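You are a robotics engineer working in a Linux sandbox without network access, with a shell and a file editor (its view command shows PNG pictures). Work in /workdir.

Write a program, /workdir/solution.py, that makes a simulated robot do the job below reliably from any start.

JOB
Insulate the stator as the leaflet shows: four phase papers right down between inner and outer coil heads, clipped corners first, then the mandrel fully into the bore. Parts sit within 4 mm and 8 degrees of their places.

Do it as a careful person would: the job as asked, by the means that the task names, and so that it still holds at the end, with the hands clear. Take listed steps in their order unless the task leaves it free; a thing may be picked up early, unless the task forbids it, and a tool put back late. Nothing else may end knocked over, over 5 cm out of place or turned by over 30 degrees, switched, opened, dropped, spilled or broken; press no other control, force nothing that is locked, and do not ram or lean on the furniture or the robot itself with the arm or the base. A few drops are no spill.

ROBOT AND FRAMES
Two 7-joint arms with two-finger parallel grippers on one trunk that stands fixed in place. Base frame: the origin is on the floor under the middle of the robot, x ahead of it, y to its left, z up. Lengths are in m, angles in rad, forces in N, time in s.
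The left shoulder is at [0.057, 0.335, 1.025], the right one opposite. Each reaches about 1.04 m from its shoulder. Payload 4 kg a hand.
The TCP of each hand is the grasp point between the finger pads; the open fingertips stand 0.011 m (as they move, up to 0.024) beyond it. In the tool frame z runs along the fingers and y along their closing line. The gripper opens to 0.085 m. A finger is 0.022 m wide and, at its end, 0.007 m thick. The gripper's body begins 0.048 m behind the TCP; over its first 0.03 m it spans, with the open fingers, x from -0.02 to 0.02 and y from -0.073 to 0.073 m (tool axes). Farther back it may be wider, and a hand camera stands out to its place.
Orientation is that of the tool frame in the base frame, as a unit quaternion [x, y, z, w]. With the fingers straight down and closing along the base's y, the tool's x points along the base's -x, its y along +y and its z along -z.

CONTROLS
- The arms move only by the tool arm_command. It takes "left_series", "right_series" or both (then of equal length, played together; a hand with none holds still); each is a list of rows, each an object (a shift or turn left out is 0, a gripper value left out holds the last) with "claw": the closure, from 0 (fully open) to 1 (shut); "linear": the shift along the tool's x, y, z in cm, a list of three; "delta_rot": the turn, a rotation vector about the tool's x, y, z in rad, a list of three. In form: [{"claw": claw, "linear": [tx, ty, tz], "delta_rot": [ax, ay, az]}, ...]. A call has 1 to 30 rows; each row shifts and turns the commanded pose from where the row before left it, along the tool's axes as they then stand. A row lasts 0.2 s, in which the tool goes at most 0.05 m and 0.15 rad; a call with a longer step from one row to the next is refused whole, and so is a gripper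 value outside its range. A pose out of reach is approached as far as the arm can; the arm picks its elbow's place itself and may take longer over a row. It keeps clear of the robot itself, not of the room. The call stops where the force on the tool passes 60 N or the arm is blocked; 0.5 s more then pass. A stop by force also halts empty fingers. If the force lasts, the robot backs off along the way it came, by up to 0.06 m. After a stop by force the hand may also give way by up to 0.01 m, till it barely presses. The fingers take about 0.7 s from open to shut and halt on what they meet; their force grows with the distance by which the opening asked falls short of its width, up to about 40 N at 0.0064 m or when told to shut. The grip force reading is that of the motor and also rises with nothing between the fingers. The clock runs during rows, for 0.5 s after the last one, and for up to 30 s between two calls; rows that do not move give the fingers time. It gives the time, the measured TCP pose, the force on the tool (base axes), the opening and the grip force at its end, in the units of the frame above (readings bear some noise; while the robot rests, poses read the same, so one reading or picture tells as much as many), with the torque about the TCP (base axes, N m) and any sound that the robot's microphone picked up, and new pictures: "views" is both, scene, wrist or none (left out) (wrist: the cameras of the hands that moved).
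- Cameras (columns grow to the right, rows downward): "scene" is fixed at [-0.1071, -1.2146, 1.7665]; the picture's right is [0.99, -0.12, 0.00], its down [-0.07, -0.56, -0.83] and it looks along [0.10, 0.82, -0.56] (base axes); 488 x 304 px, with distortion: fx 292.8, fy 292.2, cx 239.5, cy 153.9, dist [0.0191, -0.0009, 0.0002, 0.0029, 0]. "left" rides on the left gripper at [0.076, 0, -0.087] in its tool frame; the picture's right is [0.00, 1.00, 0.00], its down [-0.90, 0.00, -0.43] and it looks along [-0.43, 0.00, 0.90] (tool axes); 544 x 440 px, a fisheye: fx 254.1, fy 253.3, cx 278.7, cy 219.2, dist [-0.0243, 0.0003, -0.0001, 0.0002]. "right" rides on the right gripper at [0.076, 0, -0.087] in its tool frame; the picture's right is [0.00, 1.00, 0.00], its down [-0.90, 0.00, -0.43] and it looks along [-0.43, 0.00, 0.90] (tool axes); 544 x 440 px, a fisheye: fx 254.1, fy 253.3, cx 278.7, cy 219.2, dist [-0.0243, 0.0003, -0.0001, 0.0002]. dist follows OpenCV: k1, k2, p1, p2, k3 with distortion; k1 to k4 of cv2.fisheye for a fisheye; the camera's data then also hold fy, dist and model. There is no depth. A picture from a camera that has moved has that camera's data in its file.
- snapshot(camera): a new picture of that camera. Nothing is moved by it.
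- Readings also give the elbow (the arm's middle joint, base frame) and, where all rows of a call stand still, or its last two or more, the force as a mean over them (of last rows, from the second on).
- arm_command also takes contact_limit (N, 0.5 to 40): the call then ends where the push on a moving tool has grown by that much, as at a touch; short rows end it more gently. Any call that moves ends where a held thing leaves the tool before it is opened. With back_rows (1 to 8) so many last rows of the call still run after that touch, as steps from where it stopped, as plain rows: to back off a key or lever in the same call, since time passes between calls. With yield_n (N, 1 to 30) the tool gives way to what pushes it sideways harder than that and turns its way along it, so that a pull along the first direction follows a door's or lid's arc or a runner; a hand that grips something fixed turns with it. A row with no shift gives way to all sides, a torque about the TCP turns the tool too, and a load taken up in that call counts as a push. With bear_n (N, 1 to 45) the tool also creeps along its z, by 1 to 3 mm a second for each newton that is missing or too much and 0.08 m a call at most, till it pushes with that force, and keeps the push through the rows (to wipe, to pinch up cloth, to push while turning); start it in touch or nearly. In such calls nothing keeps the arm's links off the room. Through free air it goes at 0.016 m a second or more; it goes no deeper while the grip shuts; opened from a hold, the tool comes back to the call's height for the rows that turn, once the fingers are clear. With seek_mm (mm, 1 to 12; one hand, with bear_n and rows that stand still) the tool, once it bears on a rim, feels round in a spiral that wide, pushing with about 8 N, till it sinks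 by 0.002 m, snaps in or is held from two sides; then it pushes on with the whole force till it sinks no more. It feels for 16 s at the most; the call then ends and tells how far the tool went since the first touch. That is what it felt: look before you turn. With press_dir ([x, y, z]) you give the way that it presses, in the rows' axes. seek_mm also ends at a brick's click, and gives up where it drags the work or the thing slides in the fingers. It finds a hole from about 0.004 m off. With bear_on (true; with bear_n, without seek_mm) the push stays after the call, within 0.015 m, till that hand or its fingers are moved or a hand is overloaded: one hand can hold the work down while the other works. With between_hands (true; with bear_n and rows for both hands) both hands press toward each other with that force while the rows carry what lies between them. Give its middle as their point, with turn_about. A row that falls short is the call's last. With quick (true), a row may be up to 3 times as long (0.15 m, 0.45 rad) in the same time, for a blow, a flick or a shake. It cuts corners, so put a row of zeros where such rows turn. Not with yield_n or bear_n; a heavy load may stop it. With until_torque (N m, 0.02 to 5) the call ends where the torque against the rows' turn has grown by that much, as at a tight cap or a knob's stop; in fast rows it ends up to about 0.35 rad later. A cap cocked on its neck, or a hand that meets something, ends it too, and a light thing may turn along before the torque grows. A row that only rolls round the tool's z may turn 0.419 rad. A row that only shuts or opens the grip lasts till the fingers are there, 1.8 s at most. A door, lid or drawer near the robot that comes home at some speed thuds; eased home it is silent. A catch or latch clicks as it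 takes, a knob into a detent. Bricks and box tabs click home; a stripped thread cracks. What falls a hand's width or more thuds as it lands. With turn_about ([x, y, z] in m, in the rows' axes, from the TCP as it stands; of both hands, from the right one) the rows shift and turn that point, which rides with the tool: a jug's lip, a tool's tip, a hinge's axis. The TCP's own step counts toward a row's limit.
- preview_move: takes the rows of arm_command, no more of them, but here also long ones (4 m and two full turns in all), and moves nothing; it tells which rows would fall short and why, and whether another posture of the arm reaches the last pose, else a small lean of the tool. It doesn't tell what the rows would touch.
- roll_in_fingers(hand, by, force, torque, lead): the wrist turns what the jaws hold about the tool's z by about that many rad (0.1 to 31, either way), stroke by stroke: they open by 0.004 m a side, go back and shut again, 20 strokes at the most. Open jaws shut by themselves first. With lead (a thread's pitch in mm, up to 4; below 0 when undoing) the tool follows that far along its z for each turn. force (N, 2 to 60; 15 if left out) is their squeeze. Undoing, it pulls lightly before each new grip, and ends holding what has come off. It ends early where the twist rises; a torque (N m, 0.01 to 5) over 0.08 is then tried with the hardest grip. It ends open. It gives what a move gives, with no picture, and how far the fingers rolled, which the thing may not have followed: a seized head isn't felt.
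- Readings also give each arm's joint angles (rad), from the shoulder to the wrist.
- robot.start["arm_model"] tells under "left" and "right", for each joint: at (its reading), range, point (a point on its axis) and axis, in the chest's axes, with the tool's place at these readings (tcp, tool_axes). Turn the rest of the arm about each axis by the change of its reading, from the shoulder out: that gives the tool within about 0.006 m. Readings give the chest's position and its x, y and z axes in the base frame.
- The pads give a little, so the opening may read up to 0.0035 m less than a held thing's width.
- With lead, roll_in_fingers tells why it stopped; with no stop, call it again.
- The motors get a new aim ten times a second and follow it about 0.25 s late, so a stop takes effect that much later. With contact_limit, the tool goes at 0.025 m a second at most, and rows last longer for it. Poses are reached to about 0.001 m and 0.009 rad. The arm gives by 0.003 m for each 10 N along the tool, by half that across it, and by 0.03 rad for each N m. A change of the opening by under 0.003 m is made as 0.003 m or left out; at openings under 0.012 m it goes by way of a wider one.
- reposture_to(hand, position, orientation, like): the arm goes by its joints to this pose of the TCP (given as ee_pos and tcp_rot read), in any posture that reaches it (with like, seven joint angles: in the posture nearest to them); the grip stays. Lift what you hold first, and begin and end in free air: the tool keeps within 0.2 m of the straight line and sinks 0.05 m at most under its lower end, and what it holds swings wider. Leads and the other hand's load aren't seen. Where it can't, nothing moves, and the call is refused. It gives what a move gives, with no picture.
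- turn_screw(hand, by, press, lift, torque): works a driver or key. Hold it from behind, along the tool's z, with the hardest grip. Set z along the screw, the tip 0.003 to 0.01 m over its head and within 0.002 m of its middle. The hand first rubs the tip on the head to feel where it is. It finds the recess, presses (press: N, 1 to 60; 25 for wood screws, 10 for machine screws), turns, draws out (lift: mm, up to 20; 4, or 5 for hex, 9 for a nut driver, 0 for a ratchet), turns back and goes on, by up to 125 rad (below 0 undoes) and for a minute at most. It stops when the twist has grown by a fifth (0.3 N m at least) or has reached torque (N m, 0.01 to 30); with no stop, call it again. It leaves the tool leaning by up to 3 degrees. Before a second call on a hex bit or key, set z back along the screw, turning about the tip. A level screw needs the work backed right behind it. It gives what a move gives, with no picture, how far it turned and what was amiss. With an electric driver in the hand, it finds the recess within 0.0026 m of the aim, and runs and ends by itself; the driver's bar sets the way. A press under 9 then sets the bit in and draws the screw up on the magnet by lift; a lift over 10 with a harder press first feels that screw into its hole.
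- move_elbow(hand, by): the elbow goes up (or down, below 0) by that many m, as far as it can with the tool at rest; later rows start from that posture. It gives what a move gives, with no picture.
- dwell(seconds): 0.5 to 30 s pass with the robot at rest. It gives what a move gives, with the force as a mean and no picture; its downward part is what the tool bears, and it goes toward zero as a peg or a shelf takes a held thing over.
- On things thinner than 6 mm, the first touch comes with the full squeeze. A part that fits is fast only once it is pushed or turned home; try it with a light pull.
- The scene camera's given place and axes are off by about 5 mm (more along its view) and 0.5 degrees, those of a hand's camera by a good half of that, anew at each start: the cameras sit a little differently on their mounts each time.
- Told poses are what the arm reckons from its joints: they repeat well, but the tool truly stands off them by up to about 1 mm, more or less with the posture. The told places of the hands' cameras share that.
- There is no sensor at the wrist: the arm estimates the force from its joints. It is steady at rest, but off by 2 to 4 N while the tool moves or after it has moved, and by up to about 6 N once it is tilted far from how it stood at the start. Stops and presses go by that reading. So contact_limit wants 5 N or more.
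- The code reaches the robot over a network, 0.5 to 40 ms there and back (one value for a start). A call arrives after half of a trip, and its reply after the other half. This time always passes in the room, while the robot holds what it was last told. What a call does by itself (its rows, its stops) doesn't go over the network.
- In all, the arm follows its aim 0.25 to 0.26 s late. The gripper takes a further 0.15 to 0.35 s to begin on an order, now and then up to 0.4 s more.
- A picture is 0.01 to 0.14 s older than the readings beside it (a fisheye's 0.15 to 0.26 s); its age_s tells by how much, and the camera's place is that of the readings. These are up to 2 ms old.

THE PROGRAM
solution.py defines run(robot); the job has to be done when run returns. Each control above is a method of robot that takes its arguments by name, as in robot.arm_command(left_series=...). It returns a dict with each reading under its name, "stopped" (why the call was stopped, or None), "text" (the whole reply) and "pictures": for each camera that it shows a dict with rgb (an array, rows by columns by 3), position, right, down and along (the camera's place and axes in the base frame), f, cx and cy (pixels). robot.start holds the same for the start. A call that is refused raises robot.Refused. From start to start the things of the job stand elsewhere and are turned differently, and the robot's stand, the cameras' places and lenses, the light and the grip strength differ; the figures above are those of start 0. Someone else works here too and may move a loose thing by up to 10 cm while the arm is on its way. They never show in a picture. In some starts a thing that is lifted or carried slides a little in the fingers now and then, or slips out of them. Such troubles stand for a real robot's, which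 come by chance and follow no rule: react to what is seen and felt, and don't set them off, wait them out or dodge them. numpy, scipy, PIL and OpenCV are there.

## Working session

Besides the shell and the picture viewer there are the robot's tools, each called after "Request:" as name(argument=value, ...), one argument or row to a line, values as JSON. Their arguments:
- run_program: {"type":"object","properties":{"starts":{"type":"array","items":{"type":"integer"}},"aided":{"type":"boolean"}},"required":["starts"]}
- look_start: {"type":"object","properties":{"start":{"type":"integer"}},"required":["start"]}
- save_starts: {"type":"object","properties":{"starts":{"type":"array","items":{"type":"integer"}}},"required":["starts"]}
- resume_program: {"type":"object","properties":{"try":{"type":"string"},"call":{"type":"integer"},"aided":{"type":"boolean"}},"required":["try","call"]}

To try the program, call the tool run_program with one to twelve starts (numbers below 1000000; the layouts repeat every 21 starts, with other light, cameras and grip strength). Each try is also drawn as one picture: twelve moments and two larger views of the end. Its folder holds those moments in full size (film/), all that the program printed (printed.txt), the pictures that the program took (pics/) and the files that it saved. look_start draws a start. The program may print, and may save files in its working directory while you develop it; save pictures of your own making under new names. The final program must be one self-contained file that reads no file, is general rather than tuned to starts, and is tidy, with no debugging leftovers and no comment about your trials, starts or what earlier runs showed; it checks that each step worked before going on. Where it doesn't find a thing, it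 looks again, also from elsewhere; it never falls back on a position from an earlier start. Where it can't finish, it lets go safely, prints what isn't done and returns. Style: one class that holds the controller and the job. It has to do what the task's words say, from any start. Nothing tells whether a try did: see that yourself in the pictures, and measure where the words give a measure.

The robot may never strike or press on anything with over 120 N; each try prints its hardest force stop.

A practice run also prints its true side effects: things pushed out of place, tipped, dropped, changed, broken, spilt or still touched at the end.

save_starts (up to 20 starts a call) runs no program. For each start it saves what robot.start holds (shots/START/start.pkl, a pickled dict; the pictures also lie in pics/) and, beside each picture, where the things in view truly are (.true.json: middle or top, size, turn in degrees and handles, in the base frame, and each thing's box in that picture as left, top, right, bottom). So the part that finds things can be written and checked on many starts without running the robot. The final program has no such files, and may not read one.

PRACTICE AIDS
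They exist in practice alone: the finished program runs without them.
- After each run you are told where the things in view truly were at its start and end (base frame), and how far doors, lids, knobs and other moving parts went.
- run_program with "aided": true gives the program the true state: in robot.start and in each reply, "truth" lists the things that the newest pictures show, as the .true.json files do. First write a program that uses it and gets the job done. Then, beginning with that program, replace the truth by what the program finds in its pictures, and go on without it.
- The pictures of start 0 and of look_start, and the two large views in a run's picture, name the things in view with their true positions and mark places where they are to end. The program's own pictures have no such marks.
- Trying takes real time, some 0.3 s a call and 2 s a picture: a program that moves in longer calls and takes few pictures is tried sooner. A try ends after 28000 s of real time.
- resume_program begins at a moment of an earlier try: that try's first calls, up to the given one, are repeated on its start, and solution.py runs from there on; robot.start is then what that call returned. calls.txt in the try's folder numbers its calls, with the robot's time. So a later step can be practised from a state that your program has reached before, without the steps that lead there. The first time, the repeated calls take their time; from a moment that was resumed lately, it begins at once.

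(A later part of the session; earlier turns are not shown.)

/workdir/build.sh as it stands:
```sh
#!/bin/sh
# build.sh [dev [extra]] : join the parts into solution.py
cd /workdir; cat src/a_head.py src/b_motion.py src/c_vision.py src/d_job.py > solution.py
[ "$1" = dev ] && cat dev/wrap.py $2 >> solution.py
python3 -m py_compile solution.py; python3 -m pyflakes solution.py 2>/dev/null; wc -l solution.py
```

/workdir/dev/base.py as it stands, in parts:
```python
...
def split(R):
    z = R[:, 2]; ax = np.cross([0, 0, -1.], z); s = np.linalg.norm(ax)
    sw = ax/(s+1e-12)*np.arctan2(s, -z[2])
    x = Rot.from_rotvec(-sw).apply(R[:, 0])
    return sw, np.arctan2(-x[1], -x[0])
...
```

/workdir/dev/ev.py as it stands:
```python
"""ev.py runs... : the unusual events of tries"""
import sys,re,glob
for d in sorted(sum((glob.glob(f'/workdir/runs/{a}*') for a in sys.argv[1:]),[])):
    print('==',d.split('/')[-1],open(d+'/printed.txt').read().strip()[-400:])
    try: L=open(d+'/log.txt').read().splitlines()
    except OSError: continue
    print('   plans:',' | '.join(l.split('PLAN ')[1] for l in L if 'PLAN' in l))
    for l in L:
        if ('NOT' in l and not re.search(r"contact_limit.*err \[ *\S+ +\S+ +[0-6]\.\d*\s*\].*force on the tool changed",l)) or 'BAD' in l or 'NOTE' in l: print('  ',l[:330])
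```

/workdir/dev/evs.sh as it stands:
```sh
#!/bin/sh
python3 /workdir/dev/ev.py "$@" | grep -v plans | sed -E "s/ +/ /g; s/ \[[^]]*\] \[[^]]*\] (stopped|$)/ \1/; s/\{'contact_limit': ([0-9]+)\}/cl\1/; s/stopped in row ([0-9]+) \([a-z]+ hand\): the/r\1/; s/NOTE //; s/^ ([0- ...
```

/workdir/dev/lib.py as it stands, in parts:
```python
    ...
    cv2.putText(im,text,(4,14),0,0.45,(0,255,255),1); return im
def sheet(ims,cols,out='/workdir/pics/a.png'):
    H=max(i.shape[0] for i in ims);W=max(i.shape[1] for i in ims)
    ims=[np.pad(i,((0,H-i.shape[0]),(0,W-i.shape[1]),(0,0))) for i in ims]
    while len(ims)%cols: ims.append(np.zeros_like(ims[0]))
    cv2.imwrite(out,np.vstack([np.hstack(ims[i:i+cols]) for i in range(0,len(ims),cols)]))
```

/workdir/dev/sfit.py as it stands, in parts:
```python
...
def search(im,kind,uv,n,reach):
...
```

Request:
resume_program(
  try="050_start235",
  call=160,
  aided=true,
)

```text
start 235: the program ran to its end; ended at 544 s after 157 calls; force stops 0; side effects: none; picture: runs/052_start235/film.png
truly, at the start (base frame, m): curved phase paper middle [0.538, 0.212, 0.77], turned 11.0 degrees; curved phase paper middle [0.578, 0.219, 0.77], turned 11.0 degrees; curved phase paper middle [0.617, 0.227, 0.77], turned 11.0 degrees; curved phase paper middle [0.656, 0.234, 0.77], turned 11.0 degrees; short stepped mandrel middle [0.747, -0.201, 0.793], turned -173.0 degrees; phase paper holder middle [0.596, 0.223, 0.752], turned 11.0 degrees
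truly, at the end (base frame, m): curved phase paper middle [0.719, 0.077, 0.864], turned 91.0 degrees; curved phase paper middle [0.674, 0.03, 0.864], turned 179.0 degrees; curved phase paper middle [0.722, -0.018, 0.864], turned -88.0 degrees; curved phase paper middle [0.767, 0.028, 0.864], turned 1.0 degrees; short stepped mandrel middle [0.747, -0.201, 0.793], turned -173.0 degrees; phase paper holder middle [0.593, 0.22, 0.752], turned 12.0 degrees; leaflet middle [0.979, -0.049, 0.873], turned -91.0 degrees; ball bearing middle [0.61, -0.44, 0.744], turned -90.0 degrees; cage rotor middle [0.82, -0.46, 0.822], turned -90.0 degrees; rotor holder middle [0.82, -0.46, 0.765], turned -90.0 degrees; ball bearing middle [0.61, -0.51, 0.744], turned -90.0 degrees
truly, parts that move: brown spares mailer right inner wall turns from 90 (shut) to 0 (open) degrees: 0 at the start, 0 to 0 on the way, 0 at the end; brown spares mailer right wall top turns from 90 (shut) to 0 (open) degrees: 0 at the start, 0 to 0 on the way, 0 at the end; brown spares mailer right front ear turns from 90 (shut) to 0 (open) degrees: -0 at the start, -0 to -0 on the way, -0 at the end; brown spares mailer right outer wall turns from 90 (shut) to 0 (open) degrees: -0 at the start, -0 to -0 on the way, -0 at the end
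ok 298.19999999999993
```

```bash
cd /workdir && sh dev/evs.sh 052 | tail -20
```

```text
== 052_start235 ok 298.19999999999993
54 stray [0.4942 0.2179 0.7456] up [-0.9 -0.42 -0.11] yaw 109
54 scoop 13.9 right tip [48. 15. 20.] dir [ 0.4 -0.9 0. ] serve 100
70 laid [array([ 0.5508, -0.0404, 0.74 ])]
78 stray [ 0.5485 -0.0277 0.7439] up [-1. -0.01 -0.01] yaw 46
78 scoop 2.9 left tip [45. 22. 26.] dir [ 0.3 -0.7 -0.6] serve 0
100 unwind right [ 0.54 -0.12 0.99] [0.5 1.1 1.6] [-0.5 1. -1.6 1.5 0.8 1.3 0.6] -> [ 0.2 0.5 -0. 1.5 -0.5 1.1 1.6] [0.001 0.007]
127 stray [ 0.561 -0.1171 0.7439] up [-1. -0.01 0.01] yaw 66
127 scoop 2.9 left tip [45. 22. 26.] dir [ 0.3 -0.7 -0.6] serve 0
147 grip off [-2. -0. -2.] lean 53 tip 16.2
```

```bash
cd /workdir && ./build.sh && cp solution.py dev/clean_053.py && cp -r src dev/src_v8 && awk 'length>120' solution.py | wc -l; grep -n "open(\|pickle\|truth" solution.py
```

```text
1393 solution.py
0
```

Request:
run_program(
  starts=[300,301,302,303,304,305,306,307,308,309,310,311],
)

```text
start 300: the program ran to its end; ended at 299 s after 192 calls; force stops 0; side effects: none; picture: runs/053_start300/film.png
truly, at the start (base frame, m): curved phase paper middle [0.583, 0.192, 0.77], turned 16.0 degrees; curved phase paper middle [0.622, 0.202, 0.77], turned 16.0 degrees; curved phase paper middle [0.66, 0.213, 0.77], turned 16.0 degrees; curved phase paper middle [0.699, 0.224, 0.77], turned 16.0 degrees; short stepped mandrel middle [0.657, -0.152, 0.793], turned -78.0 degrees; cream terminal board middle [0.61, 0.48, 0.751], turned -10.0 degrees; phase paper holder middle [0.64, 0.207, 0.752], turned 16.0 degrees; brown spares mailer right inner wall middle [0.6, 0.598, 0.741], turned to 0.0 degrees (shut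 90.0, open 0.0); brown spares mailer right wall top middle [0.6, 0.63, 0.741], turned to 0.0 degrees (shut 90.0, open 0.0); brown spares mailer right front ear middle [0.516, 0.67, 0.741], turned to -0.0 degrees (shut 90.0, open 0.0); brown spares mailer right outer wall middle [0.6, 0.662, 0.741], turned to -0.0 degrees (shut 90.0, open 0.0)
truly, at the end (base frame, m): curved phase paper middle [0.67, 0.076, 0.864], turned 90.0 degrees; curved phase paper middle [0.717, 0.029, 0.864], turned 0.0 degrees; curved phase paper middle [0.623, 0.03, 0.864], turned 180.0 degrees; curved phase paper middle [0.67, -0.017, 0.864], turned -89.0 degrees; short stepped mandrel middle [0.669, 0.03, 0.869], turned -61.0 degrees; ball bearing middle [0.56, -0.44, 0.744], turned -90.0 degrees; ball bearing middle [0.56, -0.51, 0.744], turned -90.0 degrees; preload washer middle [0.56, -0.59, 0.759], turned -90.0 degrees; cream terminal board middle [0.61, 0.48, 0.751], turned -10.0 degrees; washer rest middle [0.56, -0.59, 0.749], turned -90.0 degrees
truly, parts that move: brown spares mailer right inner wall turns from 90 (shut) to 0 (open) degrees: 0 at the start, 0 to 0 on the way, 0 at the end; brown spares mailer right wall top turns from 90 (shut) to 0 (open) degrees: 0 at the start, 0 to 0 on the way, 0 at the end; brown spares mailer right front ear turns from 90 (shut) to 0 (open) degrees: -0 at the start, -0 to -0 on the way, -0 at the end; brown spares mailer right outer wall turns from 90 (shut) to 0 (open) degrees: -0 at the start, -0 to -0 on the way, -0 at the end

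start 301: the program ran to its end; ended at 293 s after 181 calls; force stops 0; side effects: none; picture: runs/053_start301/film.png
truly, at the start (base frame, m): curved phase paper middle [0.5, 0.022, 0.77], turned 19.0 degrees; curved phase paper middle [0.538, 0.035, 0.77], turned 19.0 degrees; curved phase paper middle [0.575, 0.048, 0.77], turned 19.0 degrees; curved phase paper middle [0.613, 0.061, 0.77], turned 19.0 degrees; short stepped mandrel middle [0.558, -0.345, 0.793], turned -78.0 degrees; phase paper holder middle [0.555, 0.041, 0.752], turned 19.0 degrees; cream terminal board middle [0.61, 0.33, 0.751], turned -10.0 degrees
truly, at the end (base frame, m): curved phase paper middle [0.716, -0.121, 0.864], turned -1.0 degrees; curved phase paper middle [0.622, -0.12, 0.864], turned -179.0 degrees; curved phase paper middle [0.671, -0.073, 0.864], turned 89.0 degrees; curved phase paper middle [0.67, -0.167, 0.864], turned -88.0 degrees; short stepped mandrel middle [0.669, -0.119, 0.869], turned -16.0 degrees; brown spares mailer right front ear middle [0.516, 0.52, 0.741], turned to -0.0 degrees (shut 90.0, open 0.0); brown spares mailer right inner wall middle [0.6, 0.448, 0.741], turned to 0.0 degrees (shut 90.0, open 0.0); brown spares mailer right wall top middle [0.6, 0.48, 0.741], turned to 0.0 degrees (shut 90.0, open 0.0); brown spares mailer front wall middle [0.515, 0.63, 0.741], turned to 0.0 degrees (shut 90.0, open 0.0); ball bearing middle [0.56, -0.59, 0.744], turned -90.0 degrees; brown spares mailer right outer wall middle [0.6, 0.512, 0.741], turned to -0.0 degrees (shut 90.0, open 0.0)
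truly, parts that move: brown spares mailer right front ear turns from 90 (shut) to 0 (open) degrees: -0 at the start, -0 to -0 on the way, -0 at the end; brown spares mailer right inner wall turns from 90 (shut) to 0 (open) degrees: 0 at the start, 0 to 0 on the way, 0 at the end; brown spares mailer right wall top turns from 90 (shut) to 0 (open) degrees: 0 at the start, 0 to 0 on the way, 0 at the end; brown spares mailer right outer wall turns from 90 (shut) to 0 (open) degrees: -0 at the start, -0 to -0 on the way, -0 at the end; brown spares mailer front wall turns from 90 (shut) to 0 (open) degrees: 0 at the start, 0 to 0 on the way, 0 at the end

start 302: the program ran to its end; ended at 312 s after 191 calls; force stops 0; side effects: none; picture: runs/053_start302/film.png
truly, at the start (base frame, m): curved phase paper middle [0.565, 0.206, 0.77], turned -5.0 degrees; curved phase paper middle [0.604, 0.202, 0.77], turned -5.0 degrees; curved phase paper middle [0.644, 0.199, 0.77], turned -5.0 degrees; curved phase paper middle [0.684, 0.195, 0.77], turned -5.0 degrees; short stepped mandrel middle [0.726, -0.175, 0.793], turned -63.0 degrees; phase paper holder middle [0.623, 0.201, 0.752], turned -5.0 degrees; cream terminal board middle [0.61, 0.48, 0.751], turned -10.0 degrees; brown spares mailer right inner wall middle [0.6, 0.598, 0.741], turned to 0.0 degrees (shut 90.0, open 0.0)
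truly, at the end (base frame, m): curved phase paper middle [0.67, -0.018, 0.864], turned -90.0 degrees; curved phase paper middle [0.623, 0.03, 0.864], turned 179.0 degrees; curved phase paper middle [0.717, 0.029, 0.864], turned 0.0 degrees; curved phase paper middle [0.672, 0.077, 0.864], turned 89.0 degrees; short stepped mandrel middle [0.67, 0.03, 0.869], turned -47.0 degrees; ball bearing middle [0.56, -0.44, 0.744], turned -90.0 degrees; ball bearing middle [0.56, -0.51, 0.744], turned -90.0 degrees; preload washer middle [0.56, -0.59, 0.759], turned -90.0 degrees; cream terminal board middle [0.61, 0.48, 0.751], turned -10.0 degrees; washer rest middle [0.56, -0.59, 0.749], turned -90.0 degrees
truly, parts that move: brown spares mailer right inner wall turns from 90 (shut) to 0 (open) degrees: 0 at the start, 0 to 0 on the way, 0 at the end; brown spares mailer right wall top turns from 90 (shut) to 0 (open) degrees: 0 at the start, 0 to 0 on the way, 0 at the end

start 303: the program ran to its end; ended at 292 s after 186 calls; force stops 0; side effects: none; picture: runs/053_start303/film.png
truly, at the start (base frame, m): curved phase paper middle [0.497, -0.005, 0.77], turned 22.0 degrees; curved phase paper middle [0.534, 0.01, 0.77], turned 22.0 degrees; curved phase paper middle [0.571, 0.025, 0.77], turned 22.0 degrees; curved phase paper middle [0.608, 0.04, 0.77], turned 22.0 degrees; short stepped mandrel middle [0.762, -0.345, 0.793], turned -96.0 degrees; phase paper holder middle [0.551, 0.017, 0.752], turned 22.0 degrees; cream terminal board middle [0.61, 0.33, 0.751], turned -10.0 degrees
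truly, at the end (base frame, m): curved phase paper middle [0.717, -0.121, 0.864], turned -2.0 degrees; curved phase paper middle [0.671, -0.166, 0.864], turned -90.0 degrees; curved phase paper middle [0.671, -0.073, 0.864], turned 90.0 degrees; curved phase paper middle [0.623, -0.12, 0.864], turned -180.0 degrees; short stepped mandrel middle [0.671, -0.12, 0.869], turned -73.0 degrees; brown spares mailer right front ear middle [0.516, 0.52, 0.741], turned to -0.0 degrees (shut 90.0, open 0.0); brown spares mailer right inner wall middle [0.6, 0.448, 0.741], turned to 0.0 degrees (shut 90.0, open 0.0); brown spares mailer right wall top middle [0.6, 0.48, 0.741], turned to 0.0 degrees (shut 90.0, open 0.0); ball bearing middle [0.56, -0.59, 0.744], turned -90.0 degrees; brown spares mailer front wall middle [0.515, 0.63, 0.741], turned to 0.0 degrees (shut 90.0, open 0.0); brown spares mailer right outer wall middle [0.6, 0.512, 0.741], turned to -0.0 degrees (shut 90.0, open 0.0)
truly, parts that move: brown spares mailer right front ear turns from 90 (shut) to 0 (open) degrees: -0 at the start, -0 to -0 on the way, -0 at the end; brown spares mailer right inner wall turns from 90 (shut) to 0 (open) degrees: 0 at the start, 0 to 0 on the way, 0 at the end; brown spares mailer right wall top turns from 90 (shut) to 0 (open) degrees: 0 at the start, 0 to 0 on the way, 0 at the end; brown spares mailer right outer wall turns from 90 (shut) to 0 (open) degrees: -0 at the start, -0 to -0 on the way, -0 at the end; brown spares mailer front wall turns from 90 (shut) to 0 (open) degrees: 0 at the start, 0 to 0 on the way, 0 at the end

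start 304: the program ran to its end; ended at 570 s after 336 calls; force stops 0; side effects: none; picture: runs/053_start304/film.png
truly, at the start (base frame, m): curved phase paper middle [0.529, 0.184, 0.77], turned -19.0 degrees; curved phase paper middle [0.567, 0.171, 0.77], turned -19.0 degrees; curved phase paper middle [0.604, 0.158, 0.77], turned -19.0 degrees; curved phase paper middle [0.642, 0.145, 0.77], turned -19.0 degrees; short stepped mandrel middle [0.768, -0.296, 0.793], turned 38.0 degrees; cream terminal board middle [0.61, 0.38, 0.751], turned -10.0 degrees; phase paper holder middle [0.584, 0.165, 0.752], turned -19.0 degrees; brown spares mailer right inner wall middle [0.6, 0.498, 0.741], turned to 0.0 degrees (shut 90.0, open 0.0); brown spares mailer right wall top middle [0.6, 0.53, 0.741], turned to 0.0 degrees (shut 90.0, open 0.0); brown spares mailer right front ear middle [0.516, 0.57, 0.741], turned to -0.0 degrees (shut 90.0, open 0.0); ball bearing middle [0.56, -0.54, 0.744], turned -90.0 degrees
truly, at the end (base frame, m): curved phase paper middle [0.623, -0.071, 0.864], turned 180.0 degrees; curved phase paper middle [0.67, -0.117, 0.864], turned -90.0 degrees; curved phase paper middle [0.668, -0.024, 0.864], turned 92.0 degrees; curved phase paper middle [0.717, -0.072, 0.864], turned -3.0 degrees; short stepped mandrel middle [0.669, -0.07, 0.869], turned 50.0 degrees; brown spares mailer right front ear middle [0.516, 0.57, 0.741], turned to -0.0 degrees (shut 90.0, open 0.0); ball bearing middle [0.56, -0.54, 0.744], turned -90.0 degrees; brown spares mailer right inner wall middle [0.6, 0.498, 0.741], turned to 0.0 degrees (shut 90.0, open 0.0); cream terminal board middle [0.61, 0.38, 0.751], turned -10.0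 degrees; ball bearing middle [0.56, -0.61, 0.744], turned -90.0 degrees; brown spares mailer right wall top middle [0.6, 0.53, 0.741], turned to 0.0 degrees (shut 90.0, open 0.0)
truly, parts that move: brown spares mailer right inner wall turns from 90 (shut) to 0 (open) degrees: 0 at the start, 0 to 0 on the way, 0 at the end; brown spares mailer right wall top turns from 90 (shut) to 0 (open) degrees: 0 at the start, 0 to 0 on the way, 0 at the end; brown spares mailer right front ear turns from 90 (shut) to 0 (open) degrees: -0 at the start, -0 to -0 on the way, -0 at the end; brown spares mailer right outer wall turns from 90 (shut) to 0 (open) degrees: -0 at the start, -0 to -0 on the way, -0 at the end; brown spares mailer right back ear turns from 90 (shut) to 0 (open) degrees: 0 at the start, 0 to 0 on the way, 0 at the end; brown spares mailer right lid wing turns from 90 (shut) to 0 (open) degrees: 0 at the start, 0 to 0 on the way, 0 at the end

start 305: the program ran to its end; ended at 823 s after 448 calls; force stops 0; side effects: none; picture: runs/053_start305/film.png
truly, at the start (base frame, m): curved phase paper middle [0.576, 0.229, 0.77], turned 11.0 degrees; curved phase paper middle [0.615, 0.236, 0.77], turned 11.0 degrees; curved phase paper middle [0.654, 0.244, 0.77], turned 11.0 degrees; curved phase paper middle [0.694, 0.251, 0.77], turned 11.0 degrees; short stepped mandrel middle [0.612, -0.114, 0.793], turned -101.0 degrees; cream terminal board middle [0.66, 0.53, 0.751], turned -10.0 degrees; phase paper holder middle [0.633, 0.24, 0.752], turned 11.0 degrees; brown spares mailer right inner wall middle [0.65, 0.648, 0.741], turned to 0.0 degrees (shut 90.0, open 0.0); brown spares mailer right wall top middle [0.65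, 0.68, 0.741], turned to 0.0 degrees (shut 90.0, open 0.0); brown spares mailer right front ear middle [0.566, 0.72, 0.741], turned to -0.0 degrees (shut 90.0, open 0.0)
truly, at the end (base frame, m): curved phase paper middle [0.721, 0.033, 0.864], turned -88.0 degrees; curved phase paper middle [0.674, 0.08, 0.864], turned 180.0 degrees; curved phase paper middle [0.72, 0.126, 0.864], turned 90.0 degrees; curved phase paper middle [0.767, 0.08, 0.864], turned 0.0 degrees; short stepped mandrel middle [0.719, 0.08, 0.869], turned -84.0 degrees; preload washer middle [0.61, -0.54, 0.759], turned -90.0 degrees; ball bearing middle [0.61, -0.46, 0.744], turned -90.0 degrees; ball bearing middle [0.61, -0.39, 0.744], turned -90.0 degrees; washer rest middle [0.61, -0.54, 0.749], turned -90.0 degrees
truly, parts that move: brown spares mailer right inner wall turns from 90 (shut) to 0 (open) degrees: 0 at the start, 0 to 0 on the way, 0 at the end; brown spares mailer right wall top turns from 90 (shut) to 0 (open) degrees: 0 at the start, 0 to 0 on the way, 0 at the end; brown spares mailer right front ear turns from 90 (shut) to 0 (open) degrees: -0 at the start, -0 to -0 on the way, -0 at the end; brown spares mailer right outer wall turns from 90 (shut) to 0 (open) degrees: -0 at the start, -0 to -0 on the way, -0 at the end; brown spares mailer right back ear turns from 90 (shut) to 0 (open) degrees: 0 at the start, 0 to 0 on the way, 0 at the end

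start 306: the program ran to its end; ended at 356 s after 229 calls; force stops 0; side effects: none; picture: runs/053_start306/film.png
truly, at the start (base frame, m): curved phase paper middle [0.621, 0.19, 0.77], turned 29.0 degrees; curved phase paper middle [0.656, 0.209, 0.77], turned 29.0 degrees; curved phase paper middle [0.691, 0.228, 0.77], turned 29.0 degrees; curved phase paper middle [0.726, 0.248, 0.77], turned 29.0 degrees; short stepped mandrel middle [0.709, -0.25, 0.793], turned 26.0 degrees; cream terminal board middle [0.61, 0.43, 0.751], turned -10.0 degrees; phase paper holder middle [0.672, 0.218, 0.752], turned 29.0 degrees; brown spares mailer right inner wall middle [0.6, 0.548, 0.741], turned to 0.0 degrees (shut 90.0, open 0.0)
truly, at the end (base frame, m): curved phase paper middle [0.67, 0.026, 0.864], turned 91.0 degrees; curved phase paper middle [0.669, -0.068, 0.864], turned -91.0 degrees; curved phase paper middle [0.623, -0.02, 0.864], turned 180.0 degrees; curved phase paper middle [0.716, -0.02, 0.864], turned 0.0 degrees; short stepped mandrel middle [0.671, -0.02, 0.869], turned 44.0 degrees; ball bearing middle [0.56, -0.49, 0.744], turned -90.0 degrees; ball bearing middle [0.56, -0.56, 0.744], turned -90.0 degrees; cream terminal board middle [0.61, 0.43, 0.751], turned -10.0 degrees; brown spares mailer right front ear middle [0.516, 0.62, 0.741], turned to -0.0 degrees (shut 90.0, open 0.0); preload washer middle [0.56, -0.64, 0.759], turned -90.0 degrees; brown spares mailer right inner wall middle [0.6, 0.548, 0.741], turned to 0.0 degrees (shut 90.0, open 0.0)
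truly, parts that move: brown spares mailer right inner wall turns from 90 (shut) to 0 (open) degrees: 0 at the start, 0 to 0 on the way, 0 at the end; brown spares mailer right front ear turns from 90 (shut) to 0 (open) degrees: -0 at the start, -0 to -0 on the way, -0 at the end; brown spares mailer right wall top turns from 90 (shut) to 0 (open) degrees: 0 at the start, 0 to 0 on the way, 0 at the end; brown spares mailer right back ear turns from 90 (shut) to 0 (open) degrees: 0 at the start, 0 to 0 on the way, 0 at the end; brown spares mailer right outer wall turns from 90 (shut) to 0 (open) degrees: -0 at the start, -0 to -0 on the way, -0 at the end; brown spares mailer right lid wing turns from 90 (shut) to 0 (open) degrees: 0 at the start, 0 to 0 on the way, 0 at the end

start 307: the program ran to its end; ended at 291 s after 187 calls; force stops 0; side effects: none; picture: runs/053_start307/film.png
truly, at the start (base frame, m): curved phase paper middle [0.651, 0.266, 0.77], turned -14.0 degrees; curved phase paper middle [0.689, 0.257, 0.77], turned -14.0 degrees; curved phase paper middle [0.728, 0.247, 0.77], turned -14.0 degrees; curved phase paper middle [0.767, 0.238, 0.77], turned -14.0 degrees; short stepped mandrel middle [0.642, -0.154, 0.793], turned -105.0 degrees
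truly, at the end (base frame, m): curved phase paper middle [0.771, 0.077, 0.864], turned 90.0 degrees; curved phase paper middle [0.723, 0.03, 0.864], turned 179.0 degrees; curved phase paper middle [0.77, -0.017, 0.864], turned -91.0 degrees; curved phase paper middle [0.817, 0.03, 0.864], turned 0.0 degrees; short stepped mandrel middle [0.77, 0.031, 0.869], turned -88.0 degrees
truly, parts that move: brown spares mailer right inner wall turns from 90 (shut) to 0 (open) degrees: 0 at the start, 0 to 0 on the way, 0 at the end; brown spares mailer right wall top turns from 90 (shut) to 0 (open) degrees: 0 at the start, 0 to 0 on the way, 0 at the end; brown spares mailer right outer wall turns from 90 (shut) to 0 (open) degrees: -0 at the start, -0 to -0 on the way, -0 at the end; brown spares mailer right front ear turns from 90 (shut) to 0 (open) degrees: -0 at the start, -0 to -0 on the way, -0 at the end; brown spares mailer right back ear turns from 90 (shut) to 0 (open) degrees: 0 at the start, 0 to 0 on the way, 0 at the end; brown spares mailer right lid wing turns from 90 (shut) to 0 (open) degrees: 0 at the start, 0 to 0 on the way, 0 at the end

start 308: the program ran to its end; ended at 307 s after 197 calls; force stops 0; side effects: none; picture: runs/053_start308/film.png
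truly, at the start (base frame, m): curved phase paper middle [0.564, 0.156, 0.77], turned 19.0 degrees; curved phase paper middle [0.602, 0.169, 0.77], turned 19.0 degrees; curved phase paper middle [0.64, 0.182, 0.77], turned 19.0 degrees; curved phase paper middle [0.678, 0.195, 0.77], turned 19.0 degrees; short stepped mandrel middle [0.717, -0.214, 0.793], turned -70.0 degrees; phase paper holder middle [0.619, 0.175, 0.752], turned 19.0 degrees; cream terminal board middle [0.56, 0.38, 0.751], turned -10.0 degrees
truly, at the end (base frame, m): curved phase paper middle [0.572, -0.07, 0.864], turned 180.0 degrees; curved phase paper middle [0.667, -0.068, 0.864], turned 1.0 degrees; curved phase paper middle [0.62, -0.117, 0.864], turned -91.0 degrees; curved phase paper middle [0.62, -0.023, 0.864], turned 91.0 degrees; short stepped mandrel middle [0.619, -0.07, 0.869], turned -47.0 degrees; ball bearing middle [0.51, -0.54, 0.744], turned -90.0 degrees; brown spares mailer right front ear middle [0.466, 0.57, 0.741], turned to -0.0 degrees (shut 90.0, open 0.0); brown spares mailer right inner wall middle [0.55, 0.498, 0.741], turned to 0.0 degrees (shut 90.0, open 0.0); cream terminal board middle [0.56, 0.38, 0.751], turned -10.0 degrees; brown spares mailer right wall top middle [0.55, 0.53, 0.741], turned to 0.0 degrees (shut 90.0, open 0.0); ball bearing middle [0.51, -0.61, 0.744], turned -90.0 degrees; brown spares mailer right outer wall middle [0.55, 0.562, 0.741], turned to -0.0 degrees (shut 90.0, open 0.0); brass spacer middle [0.6, -0.53, 0.744], turned -90.0 degrees
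truly, parts that move: brown spares mailer right front ear turns from 90 (shut) to 0 (open) degrees: -0 at the start, -0 to -0 on the way, -0 at the end; brown spares mailer right inner wall turns from 90 (shut) to 0 (open) degrees: 0 at the start, 0 to 0 on the way, 0 at the end; brown spares mailer right wall top turns from 90 (shut) to 0 (open) degrees: 0 at the start, 0 to 0 on the way, 0 at the end; brown spares mailer right outer wall turns from 90 (shut) to 0 (open) degrees: -0 at the start, -0 to -0 on the way, -0 at the end; brown spares mailer right back ear turns from 90 (shut) to 0 (open) degrees: 0 at the start, 0 to 0 on the way, 0 at the end; brown spares mailer front wall turns from 90 (shut) to 0 (open) degrees: 0 at the start, 0 to 0 on the way, 0 at the end; brown spares mailer right lid wing turns from 90 (shut) to 0 (open) degrees: 0 at the start, 0 to 0 on the way, 0 at the end

start 309: the program ran to its end; ended at 260 s after 162 calls; force stops 0; side effects: none; picture: runs/053_start309/film.png
truly, at the start (base frame, m): curved phase paper middle [0.696, -0.348, 0.77], turned -72.0 degrees; curved phase paper middle [0.708, -0.386, 0.77], turned -72.0 degrees; curved phase paper middle [0.721, -0.424, 0.77], turned -72.0 degrees; curved phase paper middle [0.733, -0.462, 0.77], turned -72.0 degrees; short stepped mandrel middle [0.506, -0.627, 0.793], turned -131.0 degrees; ball bearing middle [0.156, -0.707, 0.744], turned -135.0 degrees
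truly, at the end (base frame, m): curved phase paper middle [0.599, -0.421, 0.864], turned 44.0 degrees; curved phase paper middle [0.533, -0.42, 0.864], turned 136.0 degrees; curved phase paper middle [0.533, -0.486, 0.864], turned -135.0 degrees; curved phase paper middle [0.598, -0.486, 0.864], turned -45.0 degrees; short stepped mandrel middle [0.565, -0.452, 0.869], turned -107.0 degrees
truly, parts that move: brown spares mailer right inner wall turns from 90 (shut) to 0 (open) degrees: 0 at the start, 0 to 0 on the way, 0 at the end

start 310: the program ran to its end; ended at 341 s after 225 calls; force stops 0; side effects: none; picture: runs/053_start310/film.png
truly, at the start (base frame, m): curved phase paper middle [0.572, -0.006, 0.77], turned 20.0 degrees; curved phase paper middle [0.61, 0.007, 0.77], turned 20.0 degrees; curved phase paper middle [0.648, 0.021, 0.77], turned 20.0 degrees; curved phase paper middle [0.685, 0.034, 0.77], turned 20.0 degrees; short stepped mandrel middle [0.717, -0.361, 0.793], turned -119.0 degrees; cream terminal board middle [0.66, 0.33, 0.751], turned -10.0 degrees; phase paper holder middle [0.627, 0.013, 0.752], turned 20.0 degrees; brown spares mailer right inner wall middle [0.65, 0.448, 0.741], turned to 0.0 degrees (shut 90.0, open 0.0); brown spares mailer right wall top middle [0.65, 0.48, 0.741], turned to 0.0 degrees (shut 90.0, open 0.0)
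truly, at the end (base frame, m): curved phase paper middle [0.721, -0.166, 0.864], turned -89.0 degrees; curved phase paper middle [0.673, -0.12, 0.864], turned 180.0 degrees; curved phase paper middle [0.721, -0.073, 0.864], turned 90.0 degrees; curved phase paper middle [0.767, -0.12, 0.864], turned 0.0 degrees; short stepped mandrel middle [0.719, -0.12, 0.869], turned -99.0 degrees; brown spares mailer right front ear middle [0.566, 0.52, 0.741], turned to -0.0 degrees (shut 90.0, open 0.0)
truly, parts that move: brown spares mailer right inner wall turns from 90 (shut) to 0 (open) degrees: 0 at the start, 0 to 0 on the way, 0 at the end; brown spares mailer right wall top turns from 90 (shut) to 0 (open) degrees: 0 at the start, 0 to 0 on the way, 0 at the end; brown spares mailer right front ear turns from 90 (shut) to 0 (open) degrees: -0 at the start, -0 to -0 on the way, -0 at the end

start 311: the program ran to its end; ended at 417 s after 261 calls; force stops 0; side effects: none; picture: runs/053_start311/film.png
truly, at the start (base frame, m): curved phase paper middle [0.538, 0.272, 0.77], turned -8.0 degrees; curved phase paper middle [0.577, 0.266, 0.77], turned -8.0 degrees; curved phase paper middle [0.617, 0.261, 0.77], turned -8.0 degrees; curved phase paper middle [0.657, 0.255, 0.77], turned -8.0 degrees; short stepped mandrel middle [0.627, -0.09, 0.793], turned -80.0 degrees; phase paper holder middle [0.596, 0.264, 0.752], turned -8.0 degrees; cream terminal board middle [0.66, 0.53, 0.751], turned -10.0 degrees
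truly, at the end (base frame, m): curved phase paper middle [0.673, 0.081, 0.864], turned 178.0 degrees; curved phase paper middle [0.72, 0.033, 0.864], turned -90.0 degrees; curved phase paper middle [0.72, 0.127, 0.864], turned 90.0 degrees; curved phase paper middle [0.768, 0.078, 0.864], turned -2.0 degrees; short stepped mandrel middle [0.72, 0.08, 0.869], turned -66.0 degrees; preload washer middle [0.61, -0.54, 0.759], turned -90.0 degrees; ball bearing middle [0.61, -0.46, 0.744], turned -90.0 degrees; ball bearing middle [0.61, -0.39, 0.744], turned -90.0 degrees; washer rest middle [0.61, -0.54, 0.749], turned -90.0 degrees
truly, parts that move: brown spares mailer right inner wall turns from 90 (shut) to 0 (open) degrees: 0 at the start, 0 to 0 on the way, 0 at the end; brown spares mailer right wall top turns from 90 (shut) to 0 (open) degrees: 0 at the start, 0 to 0 on the way, 0 at the end; brown spares mailer right outer wall turns from 90 (shut) to 0 (open) degrees: -0 at the start, -0 to -0 on the way, -0 at the end; brown spares mailer right front ear turns from 90 (shut) to 0 (open) degrees: -0 at the start, -0 to -0 on the way, -0 at the end
```

```bash
cd /workdir && wc -c runs/053_*/printed.txt | tr '\n' ' '; ls runs/053_start305 runs/053_start305/film; ls runs/053_start305/pics | wc -l;  ls runs/053_start305/pics | head -8; head -5 runs/053_start305/calls.txt
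```

```text
0 runs/053_start300/printed.txt 0 runs/053_start301/printed.txt 0 runs/053_start302/printed.txt 0 runs/053_start303/printed.txt 0 runs/053_start304/printed.txt 0 runs/053_start305/printed.txt 0 runs/053_start306/printed.txt 0 runs/053_start307/printed.txt 0 runs/053_start308/printed.txt 0 runs/053_start309/printed.txt 0 runs/053_start310/printed.txt 0 runs/053_start311/printed.txt 0 total runs/053_start305:
calls.txt
film
film.png
pics
printed.txt
solution.py

runs/053_start305/film:
00_0s.png
01_39s.png
02_66s.png
03_101s.png
04_148s.png
05_184s.png
06_259s.png
07_327s.png
08_465s.png
09_635s.png
10_707s.png
11_823s.png
160
000_left.json
000_left.png
000_right.json
000_right.png
000_scene.json
000_scene.png
010_left.json
010_left.png
1 6.2 s arm_command
2 12.7 s arm_command
3 14.0 s arm_command
4 20.1 s arm_command
5 20.8 s arm_command
```

View /workdir/runs/053_start305/film.png

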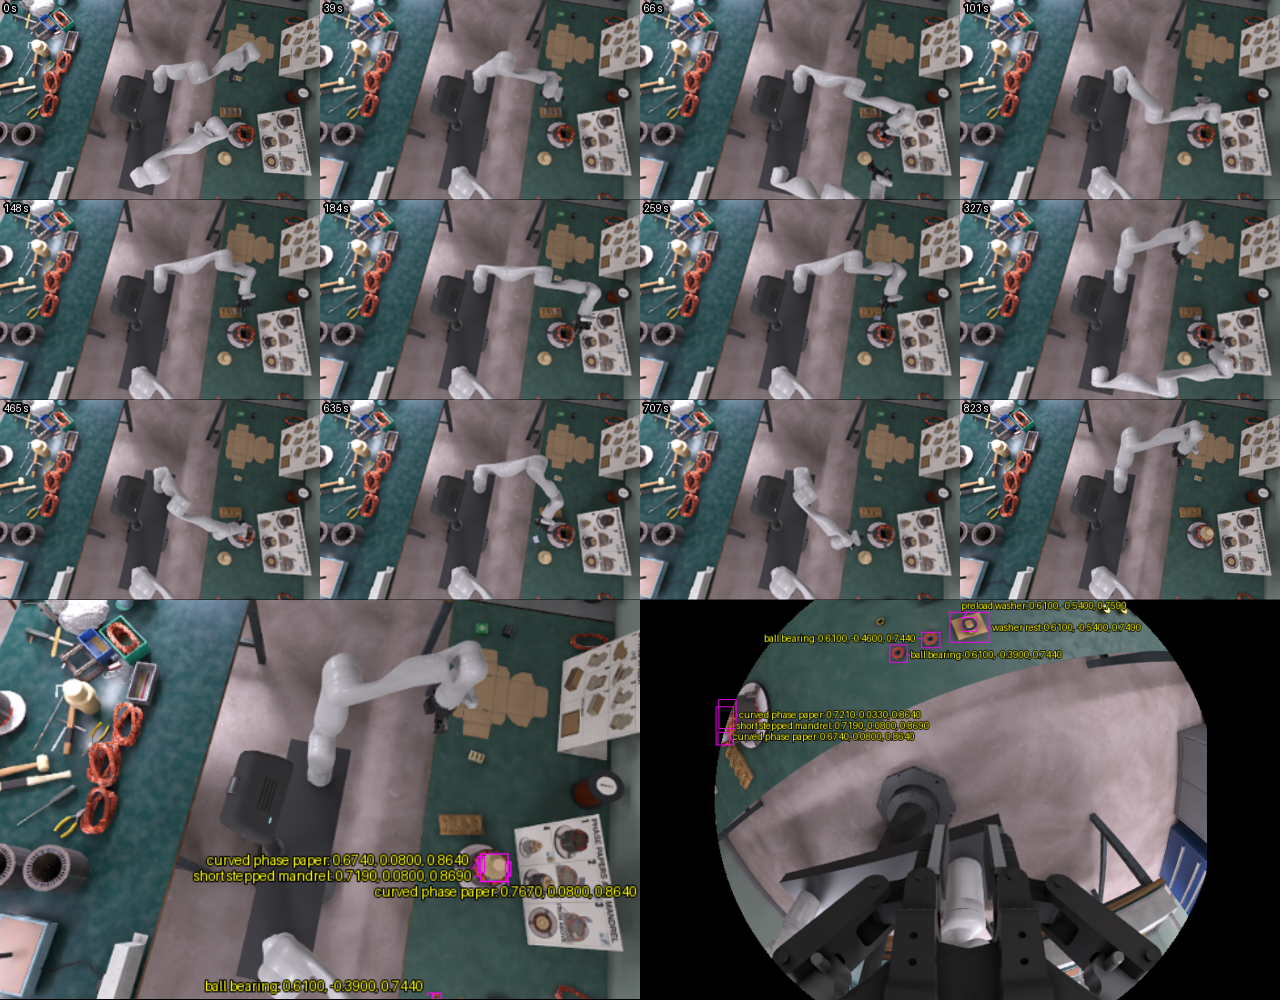

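```bash
cd /workdir && cat > dev/cs.py <<'EOF'
"""cs.py run from to [step] ... : contact sheet of a plain run's pictures"""
import sys,glob,cv2,numpy as np
ims=[]
a=sys.argv[1:]
for run,lo,hi in zip(a[::3],a[1::3],a[2::3]):
    for f in sorted(glob.glob(f'/workdir/runs/{run}/pics/*.png')):
        n=int(f.split('/')[-1].split('_')[0])
        if int(lo)<=n<=int(hi) and 'scene' not in f:
            im=cv2.resize(cv2.imread(f)[0:340,50:500],(225,170),interpolation=cv2.INTER_AREA)
            cv2.putText(im,run[-3:]+':'+f.split('/')[-1][:5],(2,12),0,0.42,(0,255,255),1); ims.append(im)
while len(ims)%8: ims.append(np.zeros_like(ims[0]))
cv2.imwrite('/workdir/pics/a.png',np.vstack([np.hstack(ims[i:i+8]) for i in range(0,len(ims),8)])); print(len(ims))
EOF
python3 dev/cs.py 053_start305 110 420
```

```text
48
```

View /workdir/pics/a.png

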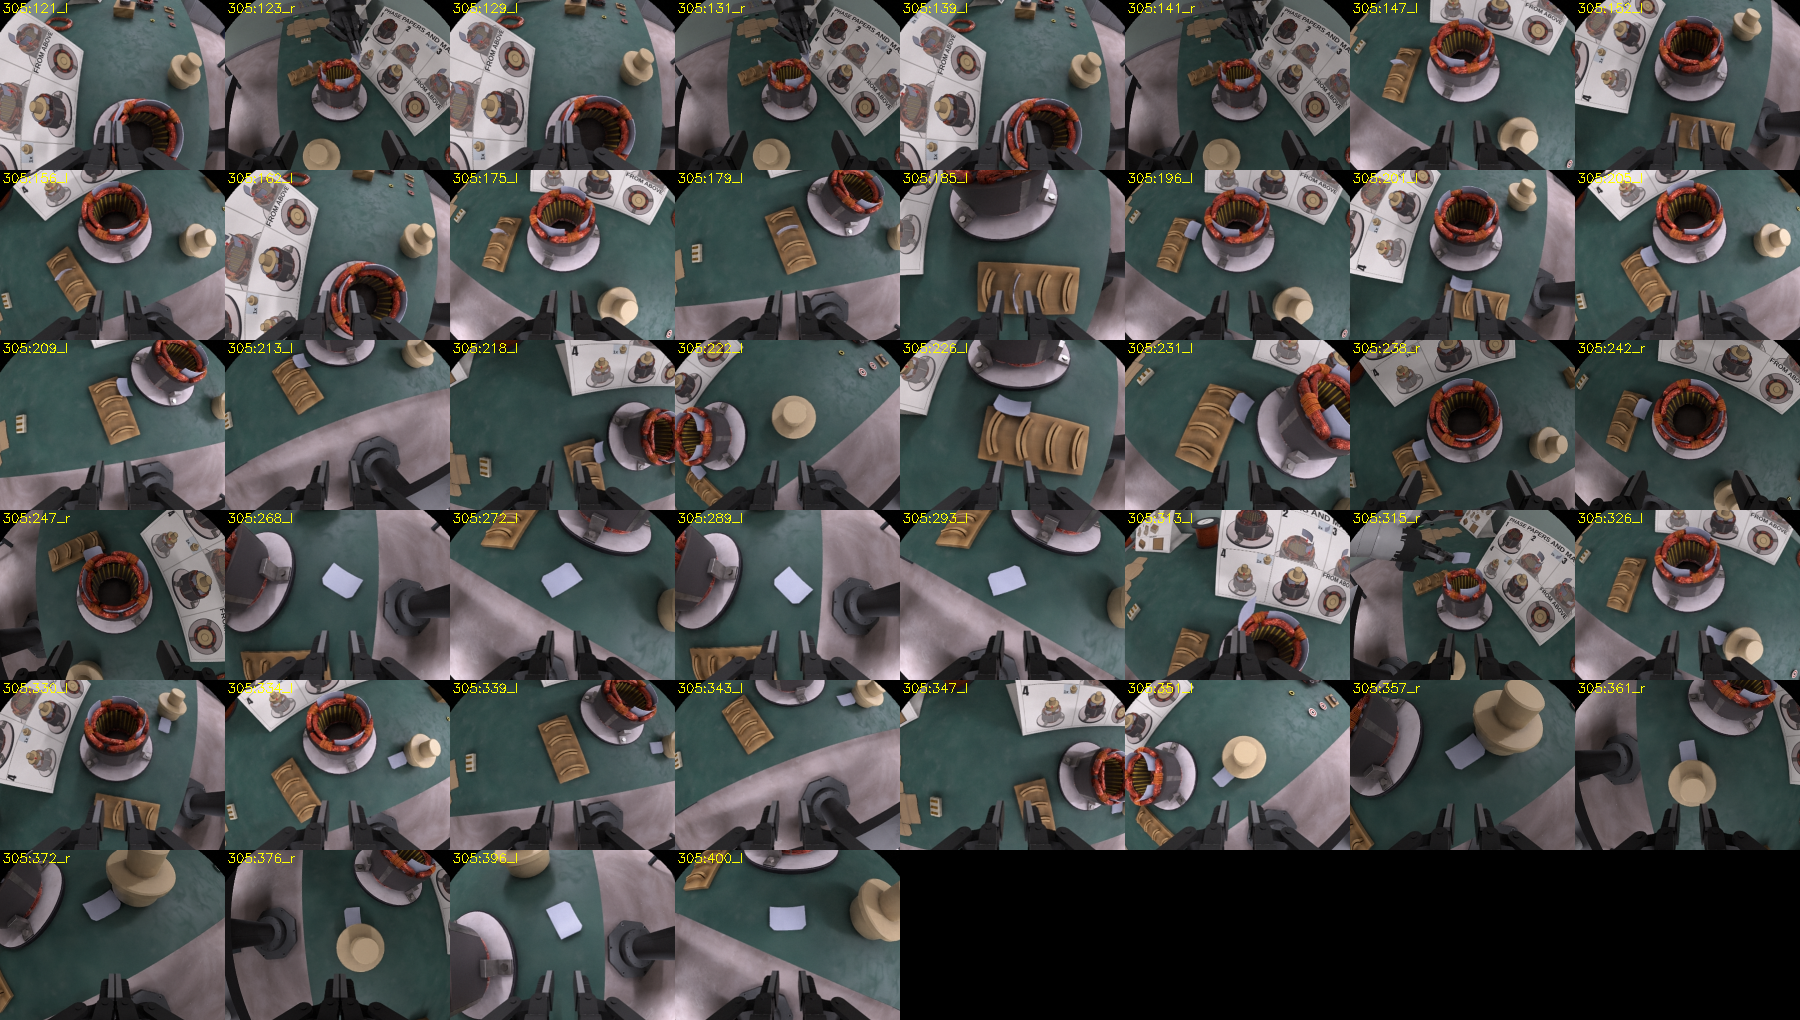

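```bash
cd /workdir && python3 dev/cs.py 053_start304 130 300 053_start311 100 225
```

```text
48
```

View /workdir/pics/a.png

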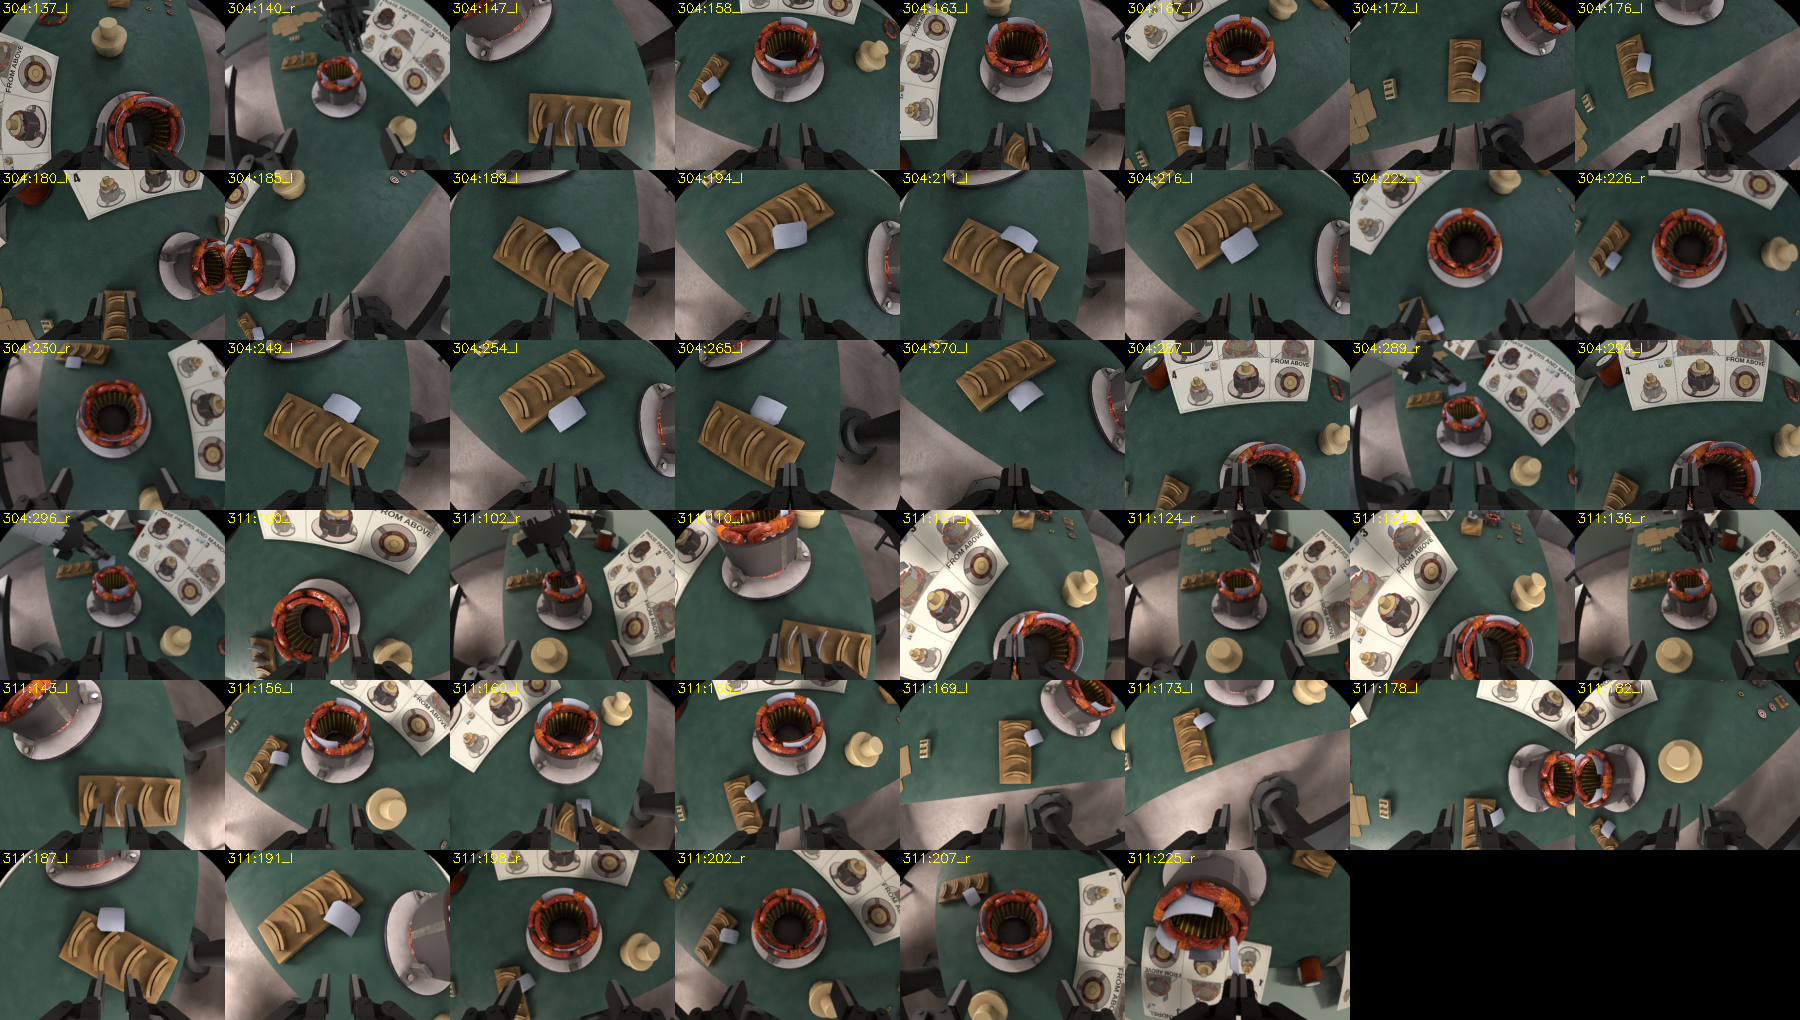

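```bash
cd /workdir && python3 - <<'EOF'
import glob,re
n=0;plans={}
for f in sorted(glob.glob('/workdir/runs/0*/log.txt')):
    name=f.split('/')[-2]
    if name[:3] not in ('034','035','036','037','038','039','040','041','043','044'): continue
    gap=None;held=False;k=0;z=None
    for l in open(f):
        m=re.search(r'PLAN (near|right|far|left) (\w+)',l)
        if m: gap=m.group(1); held=False
        if 'PLAN mandrel' in l or 'NOTE stray' in l: gap=None
        m=re.search(r' shut (\S+)',l)
        if m and gap and 0.0004<float(m.group(1))<0.006: held=True; plans[gap]=plans.get(gap,0)+1; k+=1
        if held and gap and ' play ' in l and 'NOT' in l and 'force on the tool changed' not in l and 'stopped' in l:
            s=re.sub(' +',' ',l); print(name,gap,k,re.search(r'play \w+ \d+',s).group(0),re.search(r'NOT \[.*?\] err \[.*?\]',s).group(0),s[s.index('stopped'):][:75].strip()); held=False
print(plans)
EOF
```

```text
034_start56 left 4 play left 18 NOT [ 0.615 -0.021 0.96 ] err [-51.9 181.3 -49. ] stopped in row 4 (left hand): the held thing left the tool; the commanded p
034_start59 near 3 play left 34 NOT [0.672 0.087 0.96 ] err [-14.3 44.9 -0.3] stopped in row 27 (left hand): the held thing left the tool; the commanded
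034_start59 near 4 play left 34 NOT [0.672 0.087 0.96 ] err [-20.7 27.7 -0.5] stopped in row 30 (left hand): the held thing left the tool; the commanded
034_start60 far 1 play left 6 NOT [0.718 0.172 0.822] err [-0.4 -0. -0.3] stopped in row 6 (left hand): the held thing left the tool; the commanded p
034_start60 right 3 play left 22 NOT [ 0.702 -0.066 0.96 ] err [-65.6 202.2 -23.2] stopped in row 5 (left hand): the held thing left the tool; the commanded p
039_start65 near 1 play left 34 NOT [ 0.573 -0.067 0.96 ] err [-14.9 98.4 -0.1] stopped in row 23 (left hand): the held thing left the tool; the commanded
039_start66 right 2 play left 5 NOT [0.627 0.146 0.823] err [0.3 0.4 0.7] stopped in row 5 (left hand): the held thing left the tool; the commanded p
040_start72 near 1 play right 5 NOT [0.571 0.031 0.823] err [ 0.6 -0.5 0.3] stopped in row 5 (right hand): the held thing left the tool; the commanded
040_start72 far 5 play right 15 NOT [ 0.718 -0.129 0.96 ] err [-217.4 116.2 -22.1] stopped in row 5 (right hand): the held thing left the tool; the commanded
040_start78 left 6 play right 25 NOT [ 0.606 -0.423 0.96 ] err [ 87.1 68. -49. ] stopped in row 4 (right hand): the held thing left the tool; the commanded
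043_start210 right 2 play left 17 NOT [ 0.663 -0.07 0.96 ] err [-100.5 253.6 -28.9] stopped in row 5 (left hand): the held thing left the tool; the commanded p
043_start211 near 1 play right 34 NOT [ 0.619 -0.119 0.96 ] err [ 15.2 106.9 0.6] stopped in row 18 (right hand): the held thing left the tool; the commanded
043_start214 near 1 play left 37 NOT [0.673 0.036 0.96 ] err [-42.3 81.3 -0.1] stopped in row 23 (left hand): the held thing left the tool; the commanded
043_start215 far 3 play left 5 NOT [0.636 0.21 0.823] err [0.2 0.4 0.6] stopped in row 5 (left hand): the held thing left the tool; the commanded p
043_start218 near 1 play left 35 NOT [0.62 0.033 0.96 ] err [-4.9 61.8 0.4] stopped in row 25 (left hand): the held thing left the tool; the commanded
043_start219 left 4 play right 18 NOT [ 0.665 -0.072 0.96 ] err [-27.2 48.4 0.8] stopped in row 14 (right hand): the held thing left the tool; the commanded
{'far': 61, 'right': 50, 'near': 55, 'left': 44}
```

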